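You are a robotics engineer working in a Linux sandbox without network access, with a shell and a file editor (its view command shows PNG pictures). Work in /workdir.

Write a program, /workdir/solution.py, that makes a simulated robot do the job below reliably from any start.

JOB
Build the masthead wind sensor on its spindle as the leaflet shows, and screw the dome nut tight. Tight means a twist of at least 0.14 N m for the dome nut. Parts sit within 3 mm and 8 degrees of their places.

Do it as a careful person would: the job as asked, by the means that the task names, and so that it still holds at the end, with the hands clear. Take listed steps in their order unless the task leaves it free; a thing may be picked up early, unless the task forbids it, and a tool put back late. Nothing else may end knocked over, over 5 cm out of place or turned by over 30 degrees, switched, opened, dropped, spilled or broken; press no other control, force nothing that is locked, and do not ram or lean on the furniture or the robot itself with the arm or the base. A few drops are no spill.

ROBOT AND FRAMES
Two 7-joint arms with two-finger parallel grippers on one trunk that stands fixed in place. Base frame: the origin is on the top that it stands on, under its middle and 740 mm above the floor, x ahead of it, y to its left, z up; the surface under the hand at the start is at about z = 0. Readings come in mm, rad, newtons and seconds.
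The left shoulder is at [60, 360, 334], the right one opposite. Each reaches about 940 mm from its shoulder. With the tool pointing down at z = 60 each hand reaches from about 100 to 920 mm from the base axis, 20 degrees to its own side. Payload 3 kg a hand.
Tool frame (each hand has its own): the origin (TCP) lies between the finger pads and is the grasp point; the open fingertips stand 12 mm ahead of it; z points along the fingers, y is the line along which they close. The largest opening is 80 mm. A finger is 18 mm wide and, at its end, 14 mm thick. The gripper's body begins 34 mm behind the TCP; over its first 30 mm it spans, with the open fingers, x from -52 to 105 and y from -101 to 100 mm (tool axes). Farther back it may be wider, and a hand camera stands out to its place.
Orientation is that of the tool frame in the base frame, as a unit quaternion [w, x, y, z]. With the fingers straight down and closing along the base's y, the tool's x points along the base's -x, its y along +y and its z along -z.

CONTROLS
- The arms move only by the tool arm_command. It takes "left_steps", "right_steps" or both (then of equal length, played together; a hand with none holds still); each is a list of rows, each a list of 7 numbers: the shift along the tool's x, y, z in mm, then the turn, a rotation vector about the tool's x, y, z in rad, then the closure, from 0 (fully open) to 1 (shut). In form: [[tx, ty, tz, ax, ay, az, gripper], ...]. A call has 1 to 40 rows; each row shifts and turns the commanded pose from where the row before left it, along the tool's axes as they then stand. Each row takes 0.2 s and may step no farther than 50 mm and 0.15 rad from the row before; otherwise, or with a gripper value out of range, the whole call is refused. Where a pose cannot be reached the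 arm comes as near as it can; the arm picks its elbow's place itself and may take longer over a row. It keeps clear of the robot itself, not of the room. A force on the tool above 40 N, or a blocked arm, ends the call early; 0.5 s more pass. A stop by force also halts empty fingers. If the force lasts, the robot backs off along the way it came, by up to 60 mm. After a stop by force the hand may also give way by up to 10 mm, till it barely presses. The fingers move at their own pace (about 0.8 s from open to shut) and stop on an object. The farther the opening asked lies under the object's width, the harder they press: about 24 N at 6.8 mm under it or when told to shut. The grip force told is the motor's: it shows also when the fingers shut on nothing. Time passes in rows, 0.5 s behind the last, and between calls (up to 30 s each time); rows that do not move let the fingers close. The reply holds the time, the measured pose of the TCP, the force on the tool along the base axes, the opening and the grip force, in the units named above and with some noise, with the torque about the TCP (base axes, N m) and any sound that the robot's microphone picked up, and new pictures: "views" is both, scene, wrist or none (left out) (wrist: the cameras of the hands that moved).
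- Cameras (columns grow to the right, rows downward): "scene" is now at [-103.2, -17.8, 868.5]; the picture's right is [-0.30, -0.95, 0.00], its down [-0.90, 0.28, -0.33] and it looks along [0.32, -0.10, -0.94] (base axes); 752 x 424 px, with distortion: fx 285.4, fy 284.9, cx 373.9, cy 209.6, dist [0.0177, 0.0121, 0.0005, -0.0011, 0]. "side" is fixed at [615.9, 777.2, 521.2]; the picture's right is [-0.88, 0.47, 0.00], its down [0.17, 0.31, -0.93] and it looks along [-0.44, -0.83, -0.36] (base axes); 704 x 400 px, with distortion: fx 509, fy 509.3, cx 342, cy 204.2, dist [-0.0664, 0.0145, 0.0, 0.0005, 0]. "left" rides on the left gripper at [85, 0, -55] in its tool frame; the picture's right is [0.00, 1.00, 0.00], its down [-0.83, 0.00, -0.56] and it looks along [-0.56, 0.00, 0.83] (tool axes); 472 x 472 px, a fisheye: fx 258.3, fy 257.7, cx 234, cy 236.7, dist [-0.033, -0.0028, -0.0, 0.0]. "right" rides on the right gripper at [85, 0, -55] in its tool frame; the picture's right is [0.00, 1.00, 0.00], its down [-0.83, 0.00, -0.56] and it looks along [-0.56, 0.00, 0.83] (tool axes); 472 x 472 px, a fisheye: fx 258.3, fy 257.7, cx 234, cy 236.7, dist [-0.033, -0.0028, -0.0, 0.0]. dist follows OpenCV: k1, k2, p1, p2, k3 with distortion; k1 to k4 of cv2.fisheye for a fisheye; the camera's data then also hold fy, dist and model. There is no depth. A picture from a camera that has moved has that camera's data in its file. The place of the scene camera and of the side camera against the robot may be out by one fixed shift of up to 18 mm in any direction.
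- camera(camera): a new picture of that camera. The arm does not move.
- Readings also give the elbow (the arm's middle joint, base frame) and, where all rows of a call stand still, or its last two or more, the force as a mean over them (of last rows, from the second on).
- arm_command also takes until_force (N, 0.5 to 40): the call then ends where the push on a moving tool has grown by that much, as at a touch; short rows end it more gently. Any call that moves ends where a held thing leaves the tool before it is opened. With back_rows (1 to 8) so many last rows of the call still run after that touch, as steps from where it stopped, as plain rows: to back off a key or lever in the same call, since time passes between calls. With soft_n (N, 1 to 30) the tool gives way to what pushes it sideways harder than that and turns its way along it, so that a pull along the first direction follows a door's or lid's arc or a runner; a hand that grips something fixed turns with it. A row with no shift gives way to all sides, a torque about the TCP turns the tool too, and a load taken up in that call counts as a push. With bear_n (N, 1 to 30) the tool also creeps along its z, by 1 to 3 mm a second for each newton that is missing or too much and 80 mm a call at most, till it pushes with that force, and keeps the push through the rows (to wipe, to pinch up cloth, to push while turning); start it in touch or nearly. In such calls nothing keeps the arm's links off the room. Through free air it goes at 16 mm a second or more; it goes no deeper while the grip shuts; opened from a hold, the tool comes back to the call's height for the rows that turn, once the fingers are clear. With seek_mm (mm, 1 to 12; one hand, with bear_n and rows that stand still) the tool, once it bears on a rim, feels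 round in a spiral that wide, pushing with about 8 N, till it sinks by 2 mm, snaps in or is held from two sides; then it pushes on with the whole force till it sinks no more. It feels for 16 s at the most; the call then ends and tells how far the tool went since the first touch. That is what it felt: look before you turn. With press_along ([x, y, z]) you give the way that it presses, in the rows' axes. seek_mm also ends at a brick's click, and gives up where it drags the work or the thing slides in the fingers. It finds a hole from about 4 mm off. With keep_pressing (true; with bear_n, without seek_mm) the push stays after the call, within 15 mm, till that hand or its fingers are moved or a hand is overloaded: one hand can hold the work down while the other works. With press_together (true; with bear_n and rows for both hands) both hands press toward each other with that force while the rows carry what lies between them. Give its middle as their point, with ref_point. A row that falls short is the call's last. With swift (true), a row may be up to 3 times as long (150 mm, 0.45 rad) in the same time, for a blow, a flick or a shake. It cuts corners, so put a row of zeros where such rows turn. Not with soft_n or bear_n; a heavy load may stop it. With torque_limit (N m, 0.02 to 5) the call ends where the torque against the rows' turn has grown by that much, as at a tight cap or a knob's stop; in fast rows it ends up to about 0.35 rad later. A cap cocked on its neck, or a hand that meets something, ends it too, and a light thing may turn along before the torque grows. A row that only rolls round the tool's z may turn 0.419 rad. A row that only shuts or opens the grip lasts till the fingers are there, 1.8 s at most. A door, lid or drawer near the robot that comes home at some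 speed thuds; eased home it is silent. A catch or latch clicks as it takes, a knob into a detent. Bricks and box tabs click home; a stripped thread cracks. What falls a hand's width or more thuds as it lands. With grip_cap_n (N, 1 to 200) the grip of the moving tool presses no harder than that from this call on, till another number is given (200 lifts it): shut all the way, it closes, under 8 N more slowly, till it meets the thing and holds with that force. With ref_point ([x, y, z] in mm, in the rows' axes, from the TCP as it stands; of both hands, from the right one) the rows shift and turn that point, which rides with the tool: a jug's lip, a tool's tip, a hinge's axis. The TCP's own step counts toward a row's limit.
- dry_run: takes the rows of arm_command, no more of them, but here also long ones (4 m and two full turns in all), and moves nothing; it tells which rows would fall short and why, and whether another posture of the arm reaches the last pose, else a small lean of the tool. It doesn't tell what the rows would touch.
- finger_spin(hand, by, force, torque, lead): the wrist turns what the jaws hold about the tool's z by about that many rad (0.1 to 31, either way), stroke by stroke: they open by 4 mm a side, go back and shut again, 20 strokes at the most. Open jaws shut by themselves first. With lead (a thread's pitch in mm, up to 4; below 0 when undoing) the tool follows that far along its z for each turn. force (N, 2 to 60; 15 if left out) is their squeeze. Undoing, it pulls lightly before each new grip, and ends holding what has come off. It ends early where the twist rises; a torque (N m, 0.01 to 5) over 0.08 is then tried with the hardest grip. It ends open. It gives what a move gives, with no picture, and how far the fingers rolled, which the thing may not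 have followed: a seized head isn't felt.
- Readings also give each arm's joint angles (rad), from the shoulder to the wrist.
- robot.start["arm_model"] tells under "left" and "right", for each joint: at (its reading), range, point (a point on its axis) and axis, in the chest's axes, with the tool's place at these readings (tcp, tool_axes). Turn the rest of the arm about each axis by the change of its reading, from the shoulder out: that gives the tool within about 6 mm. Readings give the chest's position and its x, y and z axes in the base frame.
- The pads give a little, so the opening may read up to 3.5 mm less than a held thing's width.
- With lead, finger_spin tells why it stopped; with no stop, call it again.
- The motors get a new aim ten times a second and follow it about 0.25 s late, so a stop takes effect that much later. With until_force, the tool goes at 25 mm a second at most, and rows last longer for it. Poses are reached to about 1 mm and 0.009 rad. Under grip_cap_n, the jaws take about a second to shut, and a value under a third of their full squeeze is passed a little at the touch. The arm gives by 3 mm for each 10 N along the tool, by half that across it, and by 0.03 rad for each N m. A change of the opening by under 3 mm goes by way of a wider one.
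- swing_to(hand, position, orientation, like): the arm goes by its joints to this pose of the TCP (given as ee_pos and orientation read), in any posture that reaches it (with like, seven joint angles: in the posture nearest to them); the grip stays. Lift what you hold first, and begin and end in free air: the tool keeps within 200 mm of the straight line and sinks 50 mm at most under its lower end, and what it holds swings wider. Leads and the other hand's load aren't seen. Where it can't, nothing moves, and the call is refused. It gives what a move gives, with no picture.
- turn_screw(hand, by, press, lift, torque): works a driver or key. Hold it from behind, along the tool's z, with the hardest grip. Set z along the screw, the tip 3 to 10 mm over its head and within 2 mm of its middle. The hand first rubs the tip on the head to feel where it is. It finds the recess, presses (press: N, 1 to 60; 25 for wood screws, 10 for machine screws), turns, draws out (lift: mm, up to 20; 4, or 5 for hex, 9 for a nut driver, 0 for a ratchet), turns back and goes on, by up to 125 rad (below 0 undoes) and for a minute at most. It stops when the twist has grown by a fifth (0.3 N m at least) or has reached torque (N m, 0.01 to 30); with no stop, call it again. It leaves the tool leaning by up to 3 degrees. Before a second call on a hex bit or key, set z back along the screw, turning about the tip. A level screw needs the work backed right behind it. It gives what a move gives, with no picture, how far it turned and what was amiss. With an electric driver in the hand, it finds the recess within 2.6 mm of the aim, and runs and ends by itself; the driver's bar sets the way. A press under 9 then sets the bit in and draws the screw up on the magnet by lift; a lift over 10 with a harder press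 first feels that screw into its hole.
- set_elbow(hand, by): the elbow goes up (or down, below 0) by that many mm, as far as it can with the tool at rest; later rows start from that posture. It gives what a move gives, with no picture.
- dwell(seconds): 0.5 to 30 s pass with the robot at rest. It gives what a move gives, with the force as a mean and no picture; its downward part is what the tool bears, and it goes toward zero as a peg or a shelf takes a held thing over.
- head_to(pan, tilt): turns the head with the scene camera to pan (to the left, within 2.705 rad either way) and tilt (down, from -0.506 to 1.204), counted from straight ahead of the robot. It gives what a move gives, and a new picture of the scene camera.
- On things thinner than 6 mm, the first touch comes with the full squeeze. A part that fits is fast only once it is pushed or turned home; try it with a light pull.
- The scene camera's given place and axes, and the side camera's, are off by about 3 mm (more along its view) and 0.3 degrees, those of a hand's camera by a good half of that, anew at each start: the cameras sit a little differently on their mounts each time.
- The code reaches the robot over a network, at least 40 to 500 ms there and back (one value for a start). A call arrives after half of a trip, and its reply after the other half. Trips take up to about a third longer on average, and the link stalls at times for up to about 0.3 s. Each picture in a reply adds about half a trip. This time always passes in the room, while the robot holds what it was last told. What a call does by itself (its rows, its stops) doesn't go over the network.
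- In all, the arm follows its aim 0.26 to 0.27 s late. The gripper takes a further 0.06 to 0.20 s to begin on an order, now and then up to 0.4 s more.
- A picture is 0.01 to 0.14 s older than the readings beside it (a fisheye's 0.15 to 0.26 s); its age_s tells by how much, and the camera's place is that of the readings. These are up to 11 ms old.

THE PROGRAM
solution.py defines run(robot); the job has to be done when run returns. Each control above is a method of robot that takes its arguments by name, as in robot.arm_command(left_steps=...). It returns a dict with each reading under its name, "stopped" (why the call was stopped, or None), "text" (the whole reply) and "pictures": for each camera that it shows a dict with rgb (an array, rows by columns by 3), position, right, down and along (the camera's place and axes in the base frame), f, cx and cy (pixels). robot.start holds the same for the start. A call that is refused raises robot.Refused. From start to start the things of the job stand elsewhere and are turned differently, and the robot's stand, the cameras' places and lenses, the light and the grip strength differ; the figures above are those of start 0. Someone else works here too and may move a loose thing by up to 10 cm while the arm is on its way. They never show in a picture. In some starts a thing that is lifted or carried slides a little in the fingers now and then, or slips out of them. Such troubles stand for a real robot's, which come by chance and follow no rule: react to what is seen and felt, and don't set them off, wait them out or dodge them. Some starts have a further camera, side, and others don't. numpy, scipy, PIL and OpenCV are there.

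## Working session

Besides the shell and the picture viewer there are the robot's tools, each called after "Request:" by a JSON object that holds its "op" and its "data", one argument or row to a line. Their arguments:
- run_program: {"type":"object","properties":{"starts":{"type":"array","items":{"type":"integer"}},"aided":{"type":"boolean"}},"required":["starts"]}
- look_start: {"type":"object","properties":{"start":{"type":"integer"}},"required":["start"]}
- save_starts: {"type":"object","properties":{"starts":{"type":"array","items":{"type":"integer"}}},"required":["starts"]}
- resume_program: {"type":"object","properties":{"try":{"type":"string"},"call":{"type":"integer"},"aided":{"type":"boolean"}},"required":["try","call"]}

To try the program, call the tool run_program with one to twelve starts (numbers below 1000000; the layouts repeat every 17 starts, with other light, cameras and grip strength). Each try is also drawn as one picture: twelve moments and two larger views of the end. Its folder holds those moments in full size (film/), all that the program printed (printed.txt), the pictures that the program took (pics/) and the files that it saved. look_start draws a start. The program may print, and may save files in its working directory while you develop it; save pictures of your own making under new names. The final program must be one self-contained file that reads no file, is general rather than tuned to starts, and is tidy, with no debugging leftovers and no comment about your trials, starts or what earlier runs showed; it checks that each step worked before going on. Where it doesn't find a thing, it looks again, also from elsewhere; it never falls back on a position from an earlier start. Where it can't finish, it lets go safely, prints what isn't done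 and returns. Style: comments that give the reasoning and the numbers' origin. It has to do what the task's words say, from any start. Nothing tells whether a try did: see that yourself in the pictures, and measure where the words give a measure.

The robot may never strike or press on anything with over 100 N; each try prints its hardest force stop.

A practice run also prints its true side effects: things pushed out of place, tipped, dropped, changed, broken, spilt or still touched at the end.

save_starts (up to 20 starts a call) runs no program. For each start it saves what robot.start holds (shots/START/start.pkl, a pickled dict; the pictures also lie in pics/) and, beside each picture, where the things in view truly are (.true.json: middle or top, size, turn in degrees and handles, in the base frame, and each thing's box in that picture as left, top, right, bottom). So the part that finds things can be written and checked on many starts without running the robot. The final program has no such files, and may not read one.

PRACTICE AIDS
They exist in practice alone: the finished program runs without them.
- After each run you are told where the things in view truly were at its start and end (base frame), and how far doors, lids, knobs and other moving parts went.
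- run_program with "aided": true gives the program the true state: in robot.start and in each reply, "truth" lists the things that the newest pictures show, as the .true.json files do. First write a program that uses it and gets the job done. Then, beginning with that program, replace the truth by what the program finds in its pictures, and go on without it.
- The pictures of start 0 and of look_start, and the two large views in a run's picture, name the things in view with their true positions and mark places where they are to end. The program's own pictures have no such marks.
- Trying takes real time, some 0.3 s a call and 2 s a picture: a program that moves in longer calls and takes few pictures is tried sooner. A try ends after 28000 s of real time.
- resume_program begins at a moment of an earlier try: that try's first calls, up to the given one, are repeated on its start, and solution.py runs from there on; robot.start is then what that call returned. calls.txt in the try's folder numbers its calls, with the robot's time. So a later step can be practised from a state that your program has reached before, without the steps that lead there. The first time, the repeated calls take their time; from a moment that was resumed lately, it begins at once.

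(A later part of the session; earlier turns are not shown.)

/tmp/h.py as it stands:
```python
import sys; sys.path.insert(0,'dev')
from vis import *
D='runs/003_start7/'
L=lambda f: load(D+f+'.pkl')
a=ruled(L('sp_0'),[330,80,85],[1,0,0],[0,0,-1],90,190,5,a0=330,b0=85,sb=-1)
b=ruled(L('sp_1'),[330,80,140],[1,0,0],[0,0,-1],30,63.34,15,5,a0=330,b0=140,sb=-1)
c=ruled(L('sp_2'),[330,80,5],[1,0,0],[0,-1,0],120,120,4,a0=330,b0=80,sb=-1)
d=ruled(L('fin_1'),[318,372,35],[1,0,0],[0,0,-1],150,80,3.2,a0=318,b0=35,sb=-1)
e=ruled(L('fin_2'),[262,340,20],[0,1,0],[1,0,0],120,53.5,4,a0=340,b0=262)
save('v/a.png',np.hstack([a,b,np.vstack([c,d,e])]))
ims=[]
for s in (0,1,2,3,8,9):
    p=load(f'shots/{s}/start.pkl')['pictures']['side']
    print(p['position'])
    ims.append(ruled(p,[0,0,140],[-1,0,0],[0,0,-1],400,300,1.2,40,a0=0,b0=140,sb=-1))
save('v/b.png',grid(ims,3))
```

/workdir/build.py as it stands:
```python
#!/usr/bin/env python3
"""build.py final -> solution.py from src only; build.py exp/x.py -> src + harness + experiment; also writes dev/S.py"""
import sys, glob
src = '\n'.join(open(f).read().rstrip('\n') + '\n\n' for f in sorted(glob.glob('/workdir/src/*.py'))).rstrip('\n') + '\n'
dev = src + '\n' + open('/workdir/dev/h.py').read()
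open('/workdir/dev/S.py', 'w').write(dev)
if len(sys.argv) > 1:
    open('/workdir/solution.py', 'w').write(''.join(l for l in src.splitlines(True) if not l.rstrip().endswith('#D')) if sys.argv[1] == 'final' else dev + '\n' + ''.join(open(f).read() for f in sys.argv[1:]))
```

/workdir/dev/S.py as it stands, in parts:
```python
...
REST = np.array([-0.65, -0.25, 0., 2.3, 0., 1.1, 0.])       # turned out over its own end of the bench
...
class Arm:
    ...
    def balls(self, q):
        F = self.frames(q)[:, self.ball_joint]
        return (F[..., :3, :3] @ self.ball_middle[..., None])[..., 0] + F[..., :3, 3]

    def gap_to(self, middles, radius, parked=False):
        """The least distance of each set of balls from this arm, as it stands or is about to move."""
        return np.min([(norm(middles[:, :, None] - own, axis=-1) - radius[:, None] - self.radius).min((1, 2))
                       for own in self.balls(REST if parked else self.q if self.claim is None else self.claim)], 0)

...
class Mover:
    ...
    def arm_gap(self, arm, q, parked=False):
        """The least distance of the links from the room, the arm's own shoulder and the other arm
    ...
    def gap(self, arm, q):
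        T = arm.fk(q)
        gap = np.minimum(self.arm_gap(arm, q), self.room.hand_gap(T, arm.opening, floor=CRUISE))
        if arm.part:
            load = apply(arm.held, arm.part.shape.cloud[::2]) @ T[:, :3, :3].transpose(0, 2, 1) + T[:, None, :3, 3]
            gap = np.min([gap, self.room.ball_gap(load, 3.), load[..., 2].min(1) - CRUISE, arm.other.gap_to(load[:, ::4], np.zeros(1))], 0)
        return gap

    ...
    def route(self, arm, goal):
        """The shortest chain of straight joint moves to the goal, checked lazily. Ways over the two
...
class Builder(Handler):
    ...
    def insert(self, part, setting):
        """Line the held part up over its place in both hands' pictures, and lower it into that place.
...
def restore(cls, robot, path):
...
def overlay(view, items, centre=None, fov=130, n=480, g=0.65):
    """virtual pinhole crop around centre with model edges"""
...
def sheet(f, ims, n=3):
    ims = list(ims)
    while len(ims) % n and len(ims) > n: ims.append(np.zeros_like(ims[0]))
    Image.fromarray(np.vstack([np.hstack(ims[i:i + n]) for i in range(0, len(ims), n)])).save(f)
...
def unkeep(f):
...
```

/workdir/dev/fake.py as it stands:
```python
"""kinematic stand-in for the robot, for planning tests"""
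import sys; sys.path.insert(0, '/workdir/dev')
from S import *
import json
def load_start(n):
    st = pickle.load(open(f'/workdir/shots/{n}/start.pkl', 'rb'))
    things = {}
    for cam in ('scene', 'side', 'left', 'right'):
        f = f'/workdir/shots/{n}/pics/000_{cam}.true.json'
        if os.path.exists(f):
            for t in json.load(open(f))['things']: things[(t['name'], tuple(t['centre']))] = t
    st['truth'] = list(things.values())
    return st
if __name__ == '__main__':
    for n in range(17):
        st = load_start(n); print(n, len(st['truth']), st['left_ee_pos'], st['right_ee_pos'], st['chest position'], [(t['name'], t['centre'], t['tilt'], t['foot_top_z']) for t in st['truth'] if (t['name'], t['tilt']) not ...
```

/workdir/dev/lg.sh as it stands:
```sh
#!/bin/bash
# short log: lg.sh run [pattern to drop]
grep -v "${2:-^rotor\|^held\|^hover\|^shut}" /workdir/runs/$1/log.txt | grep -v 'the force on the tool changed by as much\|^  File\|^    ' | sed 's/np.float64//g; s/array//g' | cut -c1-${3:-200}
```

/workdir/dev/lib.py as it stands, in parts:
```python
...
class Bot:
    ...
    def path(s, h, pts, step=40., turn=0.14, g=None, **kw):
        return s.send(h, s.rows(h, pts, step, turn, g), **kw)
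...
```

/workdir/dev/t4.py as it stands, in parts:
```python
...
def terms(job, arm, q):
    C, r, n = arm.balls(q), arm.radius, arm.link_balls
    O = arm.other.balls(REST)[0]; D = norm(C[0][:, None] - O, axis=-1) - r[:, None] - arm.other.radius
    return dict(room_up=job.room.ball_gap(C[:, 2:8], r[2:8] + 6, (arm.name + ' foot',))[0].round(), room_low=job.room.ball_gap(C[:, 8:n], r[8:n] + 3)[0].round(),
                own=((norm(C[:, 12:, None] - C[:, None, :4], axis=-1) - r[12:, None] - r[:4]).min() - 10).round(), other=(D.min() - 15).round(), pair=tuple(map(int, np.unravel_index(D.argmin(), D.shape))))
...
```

```bash
cd /workdir; for s in 51 56 57 63 64; do echo "=== $s"; ls -l --time-style=full-iso runs/029_start$s/log.txt runs/029_start$s/solution.py | awk '{print $7,$9}'; tail -5 runs/029_start$s/printed.txt; dev/lg.sh 029_start$s '^rotor\|^hover\|^shut\|^search\|^cal' 150 | tail -42; done
```

```text
=== 51
00:51:09.673809459 runs/029_start51/log.txt
00:29:00.781114399 runs/029_start51/solution.py
== checkpoint noseweight at call 138 clock 328.4
plan tail fin right 3.1 right 2.0
held tail fin 2 d=[-0.26 -0.   -2.52] r=[ 0.  -1.2  0. ] 0.49
down tail fin d=[ 0.09 -1.1   1.77] r=[-0.  -0.   0.2] [-0.1  1.2 -0.5]
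placed tail fin d=[0.71 0.2  0.56] r=[-2.7  0.5 -1.2] 0.81
placed nose weight d=[-0.49  0.91  0.26] r=[-0.1 -0.6  0.8] 0.74
== checkpoint tailfin at call 169 clock 399.6
plan spacer collar left 2.2 left 1.0
held spacer collar 2 d=[-0.06  0.13 -0.3 ] r=[-0.7 -0.4 -0.1] 0.74
down spacer collar d=[-0.56 -0.19  0.39] r=[-0.2 -0.2  0.1] [ 2.3 -1.1  1.1]
placed spacer collar d=[-0.27 -0.34  0.34] r=[-2.3 -0.8 -0.7] 0.82
== checkpoint spacercollar at call 197 clock 477.1
plan cup hub right 1.3 right 1.0
held cup hub 2 d=[ 0.01 -0.1  -0.74] r=[-0.4 -0.7  0.2] 0.73
down cup hub d=[0.56 0.07 0.31] r=[-0.1  0.  -0.1] [-1.1  0.   1.3]
placed cup hub d=[ 0.03 -0.26  0.31] r=[0.1 0.5 0.1] 0.71
== checkpoint cuphub at call 224 clock 522.5
plan cup arm 1 right 1.7 left 0.7
REFUSED right 3 [-1.15 -0.36  1.82  2.74  0.87  0.79 -0.34] [-0.59  0.17  1.47  2.49  0.17  0.59 -0.88] [-0.65 -0.25  0.    2.3   0.    1.1  -0.  ]
held cup arm 1 2 d=[ 0.45 -0.6   0.22] r=[ 0.9 -0.3  1.1] 0.82
held cup arm 1 2 d=[-0.39 -0.   -0.06] r=[-0.   0.9 -0. ] 0.73
down cup arm 1 d=[ 0.36 -0.21  9.69] r=[-0.  -0.2  0.2] [-0.9 -0.2  0. ]
   [264] arm_command stopped: stopped in row 4 (left hand): it sank and bears again, or is held from two sides; the commanded pose is now the measured
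sought cup arm 1 d=[-0.   -1.51 -0.72] r=[ 0.2  0.3 -0.2] [ 0.4 -0.5  0.1]
placed cup arm 1 d=[ 0.2  -0.38 -0.63] r=[-3.5  3.6  0.2] 0.82
== checkpoint cuparm1 at call 269 clock 607.7
plan cup arm 2 left 1.4 right 0.8
held cup arm 2 2 d=[-0.87 -0.44 -0.33] r=[-0.2 -0.3  0.5] 0.78
held cup arm 2 2 d=[ 0.25 -0.    0.26] r=[-0.   1.2 -0. ] 0.76
down cup arm 2 d=[ 0.14 -0.09 -0.85] r=[-0.1 -0.1 -0.3] [0.3 0.8 0.1]
placed cup arm 2 d=[-0.07  0.42  0.56] r=[-2.3 -5.2  1.5] 0.78
placed cup arm 1 d=[ 0.07 -0.02 -0.22] r=[-3.5  2.8  0. ] 0.77
== checkpoint cuparm2 at call 312 clock 690.8
plan cup arm 3 left 1.3 right 0.9
Setback: no free way for the left arm.
plan cup arm 3 right 1.9 left 0.3
held cup arm 3 2 d=[-0.97 -0.62 -0.77] r=[ 1.8  0.5 -0.3] 0.77
held cup arm 3 2 d=[-1.96  0.   -0.09] r=[ 0.   0.5 -0. ] 0.84
down cup arm 3 d=[ 0.24 -0.9  -0.18] r=[-0.   0.1  0.3] [0.  0.4 2. ]
placed cup arm 3 d=[-0.33  0.15  5.64] r=[9.9 4.  0.4] 0.83
placed cup arm 1 d=[ 0.57 -0.12 -0.21] r=[-3.6  1.8  1.1] 0.74
placed cup arm 2 d=[-0.19 -0.3  -0.42] r=[-0.9 -3.9  0.2] 0.77
=== 56
00:51:06.277809317 runs/029_start56/log.txt
00:28:18.188483378 runs/029_start56/solution.py
placed tail fin d=[ 0.79 -0.9   0.14] r=[-3.5 -0.1 -0.8] 0.79
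placed nose weight d=[ 0.49 -0.2   0.37] r=[ 4.8  0.2 -1.3] 0.78
== checkpoint tailfin at call 187 clock 396.9
plan spacer collar right 1.1 right 1.1
Setback: no free way for the right arm.
plan spacer collar right 0.3 right 1.0
held spacer collar 2 d=[0.01 1.46 0.05] r=[-0.8 -0.6 -0.7] 0.69
down spacer collar d=[ 0.95  1.5  55.28] r=[ 0.1 -0.1  0.1] [ 0.7 -0.5  0.8]
   [233] arm_command stopped: stopped in row 4 (right hand): it sank and bears again, or is held from two sides; the commanded pose is now the measure
sought spacer collar d=[ 0.04  0.44 -0.02] r=[ 0.6 -0.   0.1] [ 0.1 -1.   0.8]
placed spacer collar d=[ 0.08  0.3  -0.45] r=[0.8 0.8 0.3] 0.81
== checkpoint spacercollar at call 238 clock 539.9
plan cup hub right 0.1 right 0.8
REFUSED right 3 [ 2.45  0.5  -1.73  2.52  0.72  0.84  1.54] [ 2.15 -0.29 -1.15  2.43 -0.35  0.86  0.72] [-0.67 -0.25  0.01  2.3   0.    1.1  -0.  ]
held cup hub 2 d=[-0.3   0.62 -0.43] r=[ 0.3 -0.6  0.1] 0.69
down cup hub d=[0.76 0.44 0.38] r=[-0.1 -0.1 -0.2] [-0.9  0.5  0.9]
placed cup hub d=[0.2  0.58 0.41] r=[ 0.8 -0.6  0.3] 0.67
== checkpoint cuphub at call 265 clock 590.9
plan cup arm 1 right 0.5 left 0.6
held cup arm 1 2 d=[ 0.17 -0.72  0.04] r=[ 0.7 -0.7  0.2] 0.79
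held cup arm 1 2 d=[-0.84 -0.    0.66] r=[-0.  -2.6 -0. ] 0.6
down cup arm 1 d=[ 0.92 -1.   -1.15] r=[ 0.1  0.  -0.2] [0.1 0.  0.7]
placed cup arm 1 d=[-0.43  0.81  0.18] r=[-2.5 -5.2  2.1] 0.69
== checkpoint cuparm1 at call 306 clock 668.0
REFUSED right 3 [-0.35  0.28  0.63  2.83  2.56 -0.39  0.25] [-0.89 -0.14  1.39  2.68  1.59  0.02  0.74] [-0.67 -0.25  0.02  2.3   0.01  1.1  -0.01]
REFUSED right 2 [-0.56  0.07  0.95  2.75  2.09 -0.18  0.48] [-0.89 -0.14  1.39  2.68  1.59  0.02  0.74] [-0.67 -0.25  0.02  2.3   0.01  1.1  -0.01]
plan cup arm 2 right 0.5 left 0.2
held cup arm 2 2 d=[-0.38 -0.03  0.01] r=[-0.2 -0.   0.2] 0.74
held cup arm 2 2 d=[-1.69  0.   -0.45] r=[ 0.   0.6 -0. ] 0.76
down cup arm 2 d=[ 0.48 -0.3   0.36] r=[-0.2  0.1 -0. ] [ 0.2 -0.2  0.3]
placed cup arm 2 d=[-0.22  0.2  -0.29] r=[2.5 0.6 1. ] 0.82
placed cup arm 1 d=[-0.2   0.29 -0.08] r=[-1.4 -4.5  1. ] 0.76
== checkpoint cuparm2 at call 371 clock 784.4
plan cup arm 3 right 0.5 left 0.6
held cup arm 3 2 d=[-0.37  0.12 -0.47] r=[-0.4 -0.1  0.4] 0.83
held cup arm 3 2 d=[-0.09 -0.    0.84] r=[-0.   1.5 -0. ] 0.62
down cup arm 3 d=[-0.52 -0.09 -0.72] r=[-0.1 -0.1  0.1] [0.5 0.3 1. ]
placed cup arm 3 d=[-0.24  0.3  -0.1 ] r=[-2.1  3.2  0.9] 0.79
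placed cup arm 1 d=[-0.31  0.52 -0.01] r=[ 0.7 -4.   1.4] 0.74
placed cup arm 2 d=[-0.6   0.05 -0.82] r=[1.6 1.4 1.1] 0.68
== checkpoint cuparm3 at call 409 clock 854.8
plan dome nut left 0.7 left 0.1
=== 57
00:50:54.709808832 runs/029_start57/log.txt
00:28:19.839731753 runs/029_start57/solution.py
placed nose weight d=[ 0.22 -0.71 -1.61] r=[1.1 1.7 0.9] 0.79
== checkpoint tailfin at call 176 clock 404.3
plan spacer collar left 0.6 left 1.1
held spacer collar 2 d=[0.45 0.29 0.05] r=[-0.6  1.  -0.4] 0.73
down spacer collar d=[ 0.14 -0.17 45.29] r=[ 0.1 -0.5 -0. ] [ 3.6  1.5 -0.7]
   [200] arm_command stopped: stopped in row 4 (left hand): it sank and bears again, or is held from two sides; the commanded pose is now the measured
sought spacer collar d=[0.62 0.25 0.99] r=[0.2 0.4 0.1] [-0.7  0.4  1.7]
placed spacer collar d=[ 0.78 -0.91  0.58] r=[-2.2 -0.6 -0.2] 0.86
== checkpoint spacercollar at call 205 clock 472.7
plan cup hub left 1.0 left 1.0
held cup hub 2 d=[-0.05  0.26 -0.6 ] r=[-1.  -0.2  0.8] 0.66
down cup hub d=[ 0.19 -0.18  1.17] r=[-0.   0.1 -0. ] [0.3 1.2 0.1]
placed cup hub d=[ 0.02 -0.42  0.71] r=[-0.3 -0.1  0.4] 0.72
== checkpoint cuphub at call 230 clock 514.7
plan cup arm 1 right 3.2 left 0.2
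held cup arm 1 2 d=[-4.17 -1.37  0.68] r=[ 0.4 -1.5 -1.9] 0.76
held cup arm 1 2 d=[-2.45  0.    2.83] r=[-0.  -0.7  0. ] 0.76
down cup arm 1 d=[ 0.37 -1.18  0.6 ] r=[0.2 0.  0. ] [0.9 0.8 0.1]
placed cup arm 1 d=[ 0.71 -0.02  1.2 ] r=[ 5.1  1.8 -0.7] 0.82
== checkpoint cuparm1 at call 275 clock 606.5
plan cup arm 2 right 1.0 left 0.5
held cup arm 2 2 d=[-0.17 -0.05 -0.16] r=[ 0.9  0.  -1.4] 0.77
held cup arm 2 2 d=[-0.71 -0.   -0.66] r=[-0.  -0.6 -0. ] 0.69
down cup arm 2 d=[ 0.26  0.6  -0.01] r=[ 0.1 -0.2  0.1] [-0.4  0.8  0.8]
placed cup arm 2 d=[-0.67 -0.37 -0.07] r=[-2.5 -4.6 -1. ] 0.74
placed cup arm 1 d=[ 0.57 -0.54 -0.02] r=[ 6.5 -2.1  0.3] 0.74
== checkpoint cuparm2 at call 315 clock 682.4
plan cup arm 3 left 0.4 right 0.9
held cup arm 3 2 d=[-0.09  0.22  0.16] r=[-0.6 -1.   0.1] 0.67
REFUSED right 3 [ 0.08  0.31  0.61  2.28  1.31  0.62 -0.68] [-0.73 -0.44  1.78  2.35  0.75  0.64 -0.52] [-0.64 -0.25 -0.01  2.3  -0.01  1.1   0.01]
held cup arm 3 2 d=[-0.37  0.   -1.  ] r=[-0.  -0.1 -0. ] 0.76
down cup arm 3 d=[0.13 0.54 0.81] r=[ 0.  -0.2 -0.1] [-0.7  0.4  2.5]
placed cup arm 3 d=[0.75 0.16 2.35] r=[-6.5  2.7  0.3] 0.81
placed cup arm 1 d=[ 0.48 -0.44 -0.96] r=[3.1 0.8 0.1] 0.77
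placed cup arm 2 d=[-0.63  0.3  -0.13] r=[-0.5 -4.2 -0. ] 0.8
== checkpoint cuparm3 at call 355 clock 754.1
plan dome nut left 0.9 left 0.5
held dome nut 2 d=[-1.41 -0.12  0.47] r=[ 0.2 -1.3  0. ] 0.63
down dome nut d=[0.08 0.41 0.02] r=[ 0.1  0.1 -0.2] [0.5 0.1 1. ]
== checkpoint nut_on at call 376 clock 813.9
[379] spin left t 839.1 [320.7  80.3 164.3] F [-0.4  0.   0.8] Tq [0.0, -0.01, -0.01] open 53.8 0.1 
6.301 [{'centre': [320.0, 80.0, 153.0], 'yaw': 84.0, 'tilt': 0}] [{'centre': [320.0, 80.0, 122.0], 'yaw': 61.0, 'tilt': 0}] [{'centre': [320.0, 80.0, 
=== 63
00:51:02.877809174 runs/029_start63/log.txt
00:28:55.939033875 runs/029_start63/solution.py
placed vane hub d=[ 0.06 -0.22 -0.29] r=[-0.9 -1.2  0.3] 0.77
== checkpoint vanehub at call 125 clock 306.7
plan nose weight left 0.6 left 0.7
held nose weight 2 d=[-2.44 -0.    1.2 ] r=[-0.  -3.3 -0. ] 0.65
down nose weight d=[-0.34 -1.14 -1.68] r=[-0.1 -0.1 -0. ] [-0.2 -0.9  0.7]
placed nose weight d=[-0.17 -1.16 -0.74] r=[ 5.1 -4.1 -0.3] 0.73
== checkpoint noseweight at call 150 clock 376.3
plan tail fin right 3.7 right 2.1
held tail fin 2 d=[-0.48 -0.    1.08] r=[0.  0.2 0. ] 0.53
down tail fin d=[ 0.42 -0.57  0.08] r=[ 0.1 -0.3  0. ] [ 0.1 -0.2  0.1]
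placed tail fin d=[-0.01  0.19  0.65] r=[-3.1 -0.1  0. ] 0.83
placed nose weight d=[-0.37 -0.34 -0.14] r=[ 2.5 -0.6  0.6] 0.8
== checkpoint tailfin at call 174 clock 431.9
plan spacer collar left 0.7 left 0.9
held spacer collar 2 d=[ 0.61  0.35 -0.23] r=[0.3 0.4 0.7] 0.75
down spacer collar d=[-0.11 -0.7   0.47] r=[-0.1  0.2 -0.2] [0.4 0.4 1.6]
placed spacer collar d=[-0.02 -1.45  0.42] r=[-2.9 -0.7 -0.1] 0.82
== checkpoint spacercollar at call 203 clock 531.2
plan cup hub left 1.6 left 1.0
held cup hub 2 d=[-0.48 -0.09 -0.1 ] r=[ 0.2 -1.1  0.4] 0.69
down cup hub d=[ 0.41 -0.23  0.94] r=[-0.3  0.  -0.2] [0.1 0.3 0.1]
placed cup hub d=[0.2  0.18 0.55] r=[ 0.3 -0.4  0.1] 0.74
== checkpoint cuphub at call 228 clock 579.0
plan cup arm 1 left 0.4 right 0.7
held cup arm 1 2 d=[-1.34  4.66  0.6 ] r=[ 9.6 -0.3 11.5] 0.79
Setback: the cup arm 1 sits too badly in the fingers to be passed on.
plan cup arm 1 right 1.2 left 0.6
held cup arm 1 2 d=[-0.54  0.54  0.25] r=[ 5.6 -0.1  5.2] 0.76
Setback: the cup arm 1 sits too badly in the fingers to be passed on.
plan cup arm 1 right 0.8 left 0.6
held cup arm 1 2 d=[-1.31 -1.07 -0.05] r=[-6.9 -1.4  7. ] 0.72
Setback: the cup arm 1 sits too badly in the fingers to be passed on.
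plan cup arm 1 right 0.6 left 0.6
REFUSED right 3 [-1.22  0.17  1.56  2.55 -0.17  1.06 -1.58] [-1.32 -0.41  1.75  2.38  0.92  1.18 -0.52] [-0.67 -0.25  0.02  2.3   0.01  1.1  -0.01]
held cup arm 1 2 d=[-0.72 -3.15  1.53] r=[8.4 0.2 2.2] 0.73
held cup arm 1 2 d=[-0.74 -0.    0.28] r=[-0.   0.1 -0. ] 0.67
down cup arm 1 d=[ 0.11  0.42 -0.65] r=[-0.1 -0.1 -0. ] [-0.1 -0.2 -0.3]
placed cup arm 1 d=[-0.15 -0.2  -0.71] r=[ 0.1 -4.  -0.2] 0.81
== checkpoint cuparm1 at call 375 clock 898.5
plan cup arm 2 left 0.7 right 0.3
held cup arm 2 2 d=[-0.37  0.1   0.41] r=[ 0.1 -0.6  0.6] 0.79
held cup arm 2 2 d=[ 0.19  0.   -0.61] r=[ 0.   0.1 -0. ] 0.7
=== 64
00:51:05.060919405 runs/029_start64/log.txt
00:28:59.606429393 runs/029_start64/solution.py
== checkpoint survey at call 73 clock 150.0
== checkpoint prepared at call 120 clock 268.4
plan vane hub left 0.2 left 0.9
held vane hub 2 d=[ 0.39  1.84 -0.34] r=[-1.1  0.9 -1. ] 0.75
down vane hub d=[ 0.21 -0.08 74.7 ] r=[ 0.2 -0.   0.1] [0.6 0.5 0.5]
   [142] arm_command stopped: stopped in row 4 (left hand): it sank and bears again, or is held from two sides; the commanded pose is now the measured
sought vane hub d=[0.24 0.71 1.09] r=[0.5 0.5 0. ] [-0.4 -0.5  0.8]
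placed vane hub d=[ 0.23 -0.63  0.3 ] r=[-1.8 -0.5 -0.3] 0.74
== checkpoint vanehub at call 147 clock 348.5
held nose weight 2 d=[ 0.08 -0.23  0.04] r=[-2.1 -0.4  1.5] 0.67
plan nose weight left 0.8 left 0.7
held nose weight 2 d=[-1.6  -0.   -0.97] r=[-0.  -0.3 -0. ] 0.68
down nose weight d=[ 0.67  0.68 12.19] r=[-0.2 -0.2 -0.1] [ 0.4 -2.4  2.2]
   [287] arm_command stopped: stopped in row 4 (left hand): it sank and bears again, or is held from two sides; the commanded pose is now the measured
sought nose weight d=[ 0.09 -0.74  0.59] r=[0.6 0.3 0.4] [-0.7 -0.8  2.3]
placed nose weight d=[-0.29  0.25 -1.35] r=[ 2.2 -0.3 -1.6] 0.74
== checkpoint noseweight at call 292 clock 759.3
plan tail fin left 2.7 left 0.7
```

```bash
cd /workdir; uptime; dmesg 2>/dev/null | tail -5; cat /sys/fs/cgroup/memory.peak /sys/fs/cgroup/memory.max /sys/fs/cgroup/memory.events 2>/dev/null; ps aux --sort=-rss | head -5 | cut -c1-160; df -h /workdir | tail -1; du -sh runs; for s in 55 65 66; do ls -l --time-style=full-iso runs/029_start$s/log.txt runs/029_start$s/solution.py runs/029_start$s/calls.txt | awk '{print $7,$9}'; done; ls runs/029_start66; tail -3 runs/029_start66/calls.txt
```

```text
 00:53:47 up  7:24,  0 users,  load average: 0.21, 2.17, 3.29
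USER       PID %CPU %MEM    VSZ   RSS TTY      STAT START   TIME COMMAND
root         1  0.3  0.3  68160 13672 ?        S<Ll Dec21   1:33 /process_api --firecracker-init --addr 0.0.0.0:2024 --max-ws-buffer-size 32768 --block-local-co
agent      447  0.0  0.1   6036  5108 ?        Ss   Dec21   0:00 bash /dev/fd/3
agent     6996  0.0  0.1   7112  4212 ?        R    00:53   0:00 ps aux --sort=-rss
/dev/vda        252G  3.2G   79G   4% /
1.7G	runs
00:00:00.000000000 runs/029_start55/calls.txt
00:46:51.889798655 runs/029_start55/log.txt
00:28:59.246262270 runs/029_start55/solution.py
00:00:00.000000000 runs/029_start65/calls.txt
00:49:30.005293701 runs/029_start65/log.txt
00:28:13.938080451 runs/029_start65/solution.py
00:00:00.000000000 runs/029_start66/calls.txt
00:50:27.009438726 runs/029_start66/log.txt
00:28:15.563804899 runs/029_start66/solution.py
calls.txt
ck_cuparm1.pkl
ck_cuparm2.pkl
ck_cuparm3.pkl
ck_cuphub.pkl
ck_end.pkl
ck_noseweight.pkl
ck_nut_on.pkl
ck_prepared.pkl
ck_spacercollar.pkl
ck_survey.pkl
ck_tailfin.pkl
ck_vanehub.pkl
cuparm1.png
cuparm2.png
cuparm3.png
cuphub.png
film
film.png
last.png
log.txt
noseweight.png
pics
printed.txt
solution.py
spacercollar.png
tailfin.png
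v0041_search.pkl
v0078_hover.pkl
v0089_held.pkl
v0096_placed.pkl
v0103_hover.pkl
v0114_held.pkl
v0121_placed.pkl
v0130_hover.pkl
v0144_held.pkl
v0151_placed.pkl
v0158_hover.pkl
v0176_inspect.pkl
v0181_hover.pkl
v0193_held.pkl
v0200_placed.pkl
v0209_hover.pkl
v0219_held.pkl
v0226_placed.pkl
v0232_hover.pkl
v0247_held.pkl
v0262_held.pkl
v0270_placed.pkl
v0280_hover.pkl
v0295_held.pkl
v0308_held.pkl
v0315_placed.pkl
v0322_hover.pkl
v0338_held.pkl
v0354_held.pkl
v0361_placed.pkl
v0369_hover.pkl
v0381_held.pkl
vanehub.png
396 839.0 s swing_to
397 840.6 s swing_to
398 842.3 s swing_to
```

```bash
cd /workdir; python3 build.py; cat > dev/t6.py <<'E'
import sys; sys.path.insert(0, '/workdir/dev')
from S import *
ims = []
for f in sys.argv[1:]:
    d = unkeep('/workdir/runs/' + f)
    for v in d['vs']:
        ims.append(overlay(v, [tuple(i) for i in d['items']], None, 110, 420))
sheet('/workdir/v/a.png', ims, 4)
E
python3 dev/t6.py 029_start51/v0376_held.pkl 029_start51/v0383_placed.pkl 029_start57/v0348_held.pkl 029_start57/v0355_placed.pkl
```

```text
(no output)
```

View /workdir/v/a.png

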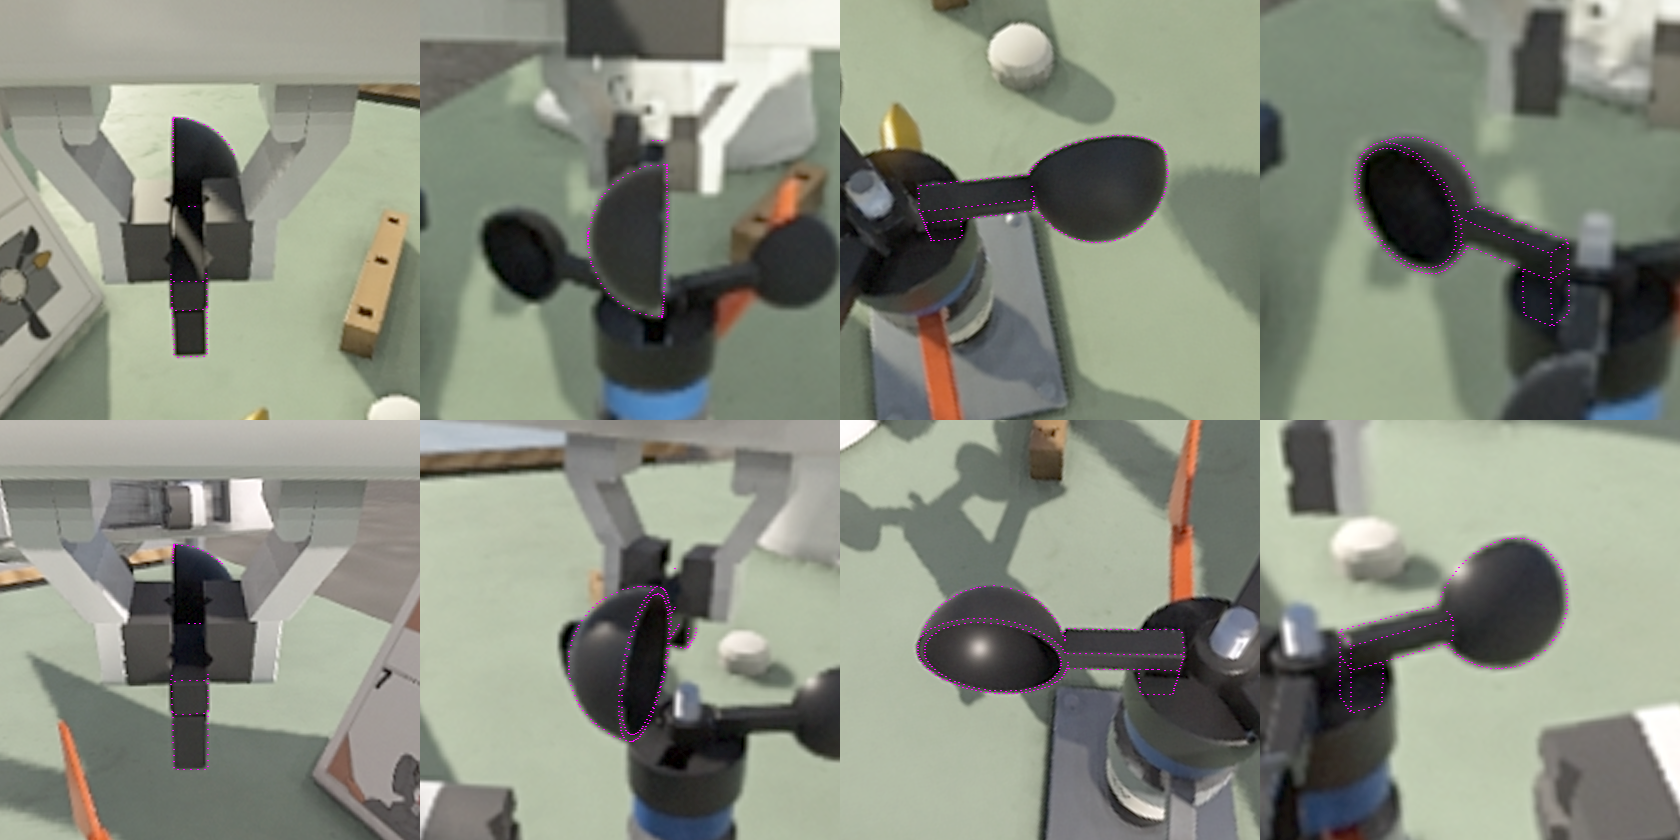

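```bash
cd /workdir; grep -h "Setback" runs/02[2-9]*/log.txt | sed 's/[0-9]//g' | sort | uniq -c | sort -rn | cut -c1-170; grep -l slipped runs/*/log.txt; echo; dev/lg.sh 029_start64 '^rotor\|^search\|^cal' 150 | head -40; echo; dev/lg.sh 029_start65 '^rotor\|^search\|^cal' 150 | head -40
```

```text
     14 Setback: stopped (left hand): the force on the tool passed its limit at  N (the readings are from after the stop); the commanded pose is now the measured one.
     11 Setback: no free way for the left arm.
      9 Setback: no hand gets at the nose weight.
      7 Setback: the cup arm  does not go into its place.
      3 Setback: the cup arm  sits too badly in the fingers to be passed on.
      2 Setback: the cup arm  is not to be found.
      1 Setback: the nose weight slipped out of the fingers.
      1 Setback: the left hand was held up on its way.
      1 Setback: the cup arm  slipped out of the fingers.
      1 Setback: no free way for the right arm.
      1 <run_path>.Setback: the left hand was held up on its way
      1 <run_path>.Setback: no free way for the left arm
      1     raise Setback(why or 'too many steps')
      1     raise Setback(f'the {arm.name} hand was held up on its way')
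runs/025_start37/log.txt
runs/029_start65/log.txt

== checkpoint survey at call 73 clock 150.0
hover cup arm 3 right d=[0.23 0.04 0.06] r=[-0.  -0.2 -0.7] 0.79
shut right cup arm 3 36.9 38.0 0
hover dome nut right d=[ 0.25 -0.75  0.09] r=[ 0.  -0.1 -0.8] 0.75
shut right dome nut 34.5 36.4 0
== checkpoint prepared at call 120 clock 268.4
plan vane hub left 0.2 left 0.9
hover vane hub left d=[ 0.66 -1.58  0.59] r=[-1.   0.5 -0.1] 0.75
shut left vane hub 41.5 43.0 0
held vane hub 2 d=[ 0.39  1.84 -0.34] r=[-1.1  0.9 -1. ] 0.75
down vane hub d=[ 0.21 -0.08 74.7 ] r=[ 0.2 -0.   0.1] [0.6 0.5 0.5]
   [142] arm_command stopped: stopped in row 4 (left hand): it sank and bears again, or is held from two sides; the commanded pose is now the measured
sought vane hub d=[0.24 0.71 1.09] r=[0.5 0.5 0. ] [-0.4 -0.5  0.8]
placed vane hub d=[ 0.23 -0.63  0.3 ] r=[-1.8 -0.5 -0.3] 0.74
== checkpoint vanehub at call 147 clock 348.5
hover nose weight right d=[ 0.58 -1.29 -0.97] r=[-1.7  0.4  1.8] 0.63
shut right nose weight 9.3 8.0 50
hover nose weight right d=[-0.1   0.07 -0.15] r=[-1.5  0.6 -0. ] 0.62
shut right nose weight 13.5 14.5 0
held nose weight 2 d=[ 0.08 -0.23  0.04] r=[-2.1 -0.4  1.5] 0.67
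shut left nose weight 6.9 8.0 0
plan nose weight left 0.8 left 0.7
hover nose weight left d=[ 0.34 -0.22  0.17] r=[ 0.8  0.  -0.2] 0.77
shut left nose weight 6.9 8.0 0
held nose weight 2 d=[-1.6  -0.   -0.97] r=[-0.  -0.3 -0. ] 0.68
down nose weight d=[ 0.67  0.68 12.19] r=[-0.2 -0.2 -0.1] [ 0.4 -2.4  2.2]
   [287] arm_command stopped: stopped in row 4 (left hand): it sank and bears again, or is held from two sides; the commanded pose is now the measured
sought nose weight d=[ 0.09 -0.74  0.59] r=[0.6 0.3 0.4] [-0.7 -0.8  2.3]
placed nose weight d=[-0.29  0.25 -1.35] r=[ 2.2 -0.3 -1.6] 0.74
== checkpoint noseweight at call 292 clock 759.3
plan tail fin left 2.7 left 0.7
hover tail fin left d=[ 0.78 -0.22 -0.  ] r=[ 0.1  0.2 -0.3] 0.89
shut left tail fin 6.9 8.0 0

== checkpoint survey at call 79 clock 163.4
hover cup arm 1 left d=[ 0.97 -0.34 -0.77] r=[0.9 2.  1.5] 0.6
shut left cup arm 1 65.1 67.99427841234808 0
== checkpoint prepared at call 128 clock 312.6
plan vane hub left 0.5 left 0.9
hover vane hub left d=[0.2  0.39 0.17] r=[ 0.1  0.2 -0.4] 0.81
shut left vane hub 41.8 43.0 0
held vane hub 2 d=[-4.   -0.44  1.1 ] r=[ 1.5 -1.6 -0.3] 0.68
down vane hub d=[0.31 0.14 0.72] r=[ 0.1 -0.   0.1] [0.1 0.  0.9]
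placed vane hub d=[ 0.64 -0.73  0.16] r=[-2.1 -2.2  0.7] 0.73
== checkpoint vanehub at call 155 clock 385.1
hover nose weight right d=[-0.28  0.02  0.06] r=[-0.1 -0.2 -0.1] 0.82
shut right nose weight 7.6 8.0 -25
plan nose weight right 1.0 right 1.5
hover nose weight right d=[-0.07 -0.05 -0.01] r=[ 0.5  0.4 -0.2] 0.63
shut right nose weight 7.4 8.0 0
Setback: the nose weight slipped out of the fingers.
hover cup arm 1 right d=[-0.36  0.05 -0.25] r=[ 0.2  0.2 -0.1] 0.65
shut right cup arm 1 37.3 38.0 0
hover cup arm 1 right d=[-0.19  0.54 -0.46] r=[-0.5 -0.4  0.3] 0.65
shut right cup arm 1 37.3 38.0 0
hover cup arm 1 right d=[-0.49  0.24  0.05] r=[-0.4  0.1  0.5] 0.67
shut right cup arm 1 37.4 38.0 0
hover cup arm 1 right d=[-0.47  0.37 -0.1 ] r=[-0.7 -0.3 -0.1] 0.66
shut right cup arm 1 37.2 38.0 0
hover cup arm 1 right d=[ 0.18 -0.21  0.18] r=[-0.1  0.3  0.2] 0.66
shut right cup arm 1 37.1 38.0 0
hover cup arm 1 right d=[-0.09  0.81  0.09] r=[-0.4  0.1  0.8] 0.69
shut right cup arm 1 37.1 38.0 0
hover cup arm 1 right d=[-0.39  0.73 -0.05] r=[-0.4 -0.1  0.3] 0.66
shut right cup arm 1 37.5 38.0 0
hover cup arm 1 right d=[-0.38  0.36  0.3 ] r=[-0.5  0.3  0.1] 0.66
shut right cup arm 1 37.2 38.0 0
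Not done: mounting the nose weight, mounting the tail fin, mounting the spacer collar, mounting the cup hub, mounting the cup arm 1, mounting the cup 
== checkpoint end at call 296 clock 794.0
truth [('vane hub', [270.0, 130.0, 77.0], 71.0, 0), ('spacer collar', [155.0, 138.0, 8.0], -129.0, 0), ('cup hub', [157.0, 241.0, 15.0], 42.0, 0), ('t
```

```bash
cd /workdir; dev/lg.sh 029_start66 '^rotor\|^search\|^cal' 220 | tail -32 | head -16; sed -n 378,392p runs/029_start66/calls.txt
```

```text
   [384] swing_to stopped: stopped (left hand): the force on the tool passed its limit at 40 N (the readings are from after the stop); the commanded pose is now the measured one
Setback: stopped (left hand): the force on the tool passed its limit at 40 N (the readings are from after the stop); the commanded pose is now the measured one.
   [385] arm_command stopped: stopped in row 3 (left hand): the force on the tool passed its limit at 56 N (the readings are from after the stop); the commanded pose is now the measured one
   [389] swing_to stopped: stopped (left hand): the force on the tool passed its limit at 42 N (the readings are from after the stop); the commanded pose is now the measured one
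Setback: stopped (left hand): the force on the tool passed its limit at 42 N (the readings are from after the stop); the commanded pose is now the measured one.
   [390] swing_to stopped: stopped (left hand): the force on the tool passed its limit at 45 N (the readings are from after the stop); the commanded pose is now the measured one
Setback: stopped (left hand): the force on the tool passed its limit at 45 N (the readings are from after the stop); the commanded pose is now the measured one.
   [391] swing_to stopped: stopped (left hand): the force on the tool passed its limit at 40 N (the readings are from after the stop); the commanded pose is now the measured one
Setback: stopped (left hand): the force on the tool passed its limit at 40 N (the readings are from after the stop); the commanded pose is now the measured one.
   [392] swing_to stopped: stopped (left hand): the force on the tool passed its limit at 46 N (the readings are from after the stop); the commanded pose is now the measured one
Setback: stopped (left hand): the force on the tool passed its limit at 46 N (the readings are from after the stop); the commanded pose is now the measured one.
   [393] swing_to stopped: stopped (left hand): the force on the tool passed its limit at 40 N (the readings are from after the stop); the commanded pose is now the measured one
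Setback: stopped (left hand): the force on the tool passed its limit at 40 N (the readings are from after the stop); the commanded pose is now the measured one.
   [394] swing_to stopped: stopped (left hand): the force on the tool passed its limit at 42 N (the readings are from after the stop); the commanded pose is now the measured one
Setback: stopped (left hand): the force on the tool passed its limit at 42 N (the readings are from after the stop); the commanded pose is now the measured one.
   [395] swing_to stopped: stopped (left hand): the force on the tool passed its limit at 40 N (the readings are from after the stop); the commanded pose is now the measured one
378 800.9 s camera
379 805.8 s arm_command
380 808.3 s arm_command
381 811.6 s swing_to
382 812.8 s arm_command
383 815.4 s swing_to
384 817.7 s swing_to
385 820.0 s swing_to
386 821.1 s swing_to
387 822.7 s swing_to
388 824.4 s swing_to
389 825.9 s swing_to
390 827.7 s swing_to
391 829.5 s swing_to
392 831.4 s swing_to
```

```bash
cd /workdir; cat dev/ed.py; dev/lg.sh 029_start66 '^rotor\|^search\|^cal' 220 | grep -n -A8 'plan dome' | cut -c1-200; cat > dev/t7.py <<'E'
import sys; sys.path.insert(0, '/workdir/dev')
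from t4 import *
job = restore(Builder, None, '/workdir/runs/029_start66/ck_nut_on.pkl')
a = job.right; print(a.q, job.left.q, a.T[:3,3], job.left.T[:3,3], job.gap(a, a.q), job.arm_gap(a, REST), terms(job, a, a.q), a.other.gap_to(a.balls(a.q), a.radius))
for k in range(3):
    t=time.process_time(); print(job.route(a, REST), time.process_time()-t)
E
python3 dev/t7.py
```

```text
def sub(f, a, b):
    f = '/workdir/src/' + f if '/' not in f else f
    s = open(f).read(); assert s.count(a) == 1, (f, s.count(a), a); open(f, 'w').write(s.replace(a, b))
def between(f, a, b, new):
    """replace from the start of a up to the start of b"""
    f = '/workdir/src/' + f if '/' not in f else f
    s = open(f).read(); i = s.index(a); j = s.index(b, i) if b else len(s); open(f, 'w').write(s[:i] + new + s[j:])
75:plan dome nut left 0.3 left 0.3
76-REFUSED right 3 [-0.71  0.61  0.96  2.33  1.08  1.41  0.58] [-0.65 -0.25  0.    2.3   0.    1.1   0.  ] [-0.38 -0.85  1.33  2.69  0.75  0.94  1.24]
77-hover dome nut left d=[0.59 0.63 0.12] r=[ 0.1 -0.1  0.6] 0.77
78-shut left dome nut 34.5 36.4 0
79-held dome nut 2 d=[-0.88 -0.27 -0.01] r=[ 0.1 -0.6  0.2] 0.57
80-down dome nut d=[ 0.13  0.35 -0.8 ] r=[-0.  -0.  -0.2] [-0.7  0.3  0.3]
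81-== checkpoint nut_on at call 383 clock 808.3
82-   [384] swing_to stopped: stopped (left hand): the force on the tool passed its limit at 40 N (the readings are from after the stop); the commanded pose is now the measured one
83-Setback: stopped (left hand): the force on the tool passed its limit at 40 N (the readings are from after the stop); the commanded pose is now the measured one.
[-0.06  0.81  0.63  2.81  2.39  1.9  -0.6 ] [-0.47 -0.76  1.43  2.69  1.05  0.92  1.31] [282.2  14.7 152.3] [319.8  79.7 162.9] [7.43] [111.46] {'room_up': np.float64(338.0), 'room_low': np.float64(13.0), 'own': np.float64(115.0), 'other': np.float64(251.0), 'pair': (21, 1)} [22.43]
None 3.7836958980000004
[[-0.06  0.81  0.63  2.81  2.39  1.9  -0.6 ]
 [-0.22 -0.1   0.22  2.65  0.94  0.63 -0.25]
 [-0.65 -0.25  0.    2.3   0.    1.1   0.  ]] 1.6347216150000001
[[-0.06  0.81  0.63  2.81  2.39  1.9  -0.6 ]
 [ 0.18  0.3   0.01  2.84  1.56  1.46 -0.2 ]
 [-0.65 -0.25  0.    2.3   0.    1.1   0.  ]] 2.1063720430000004
```

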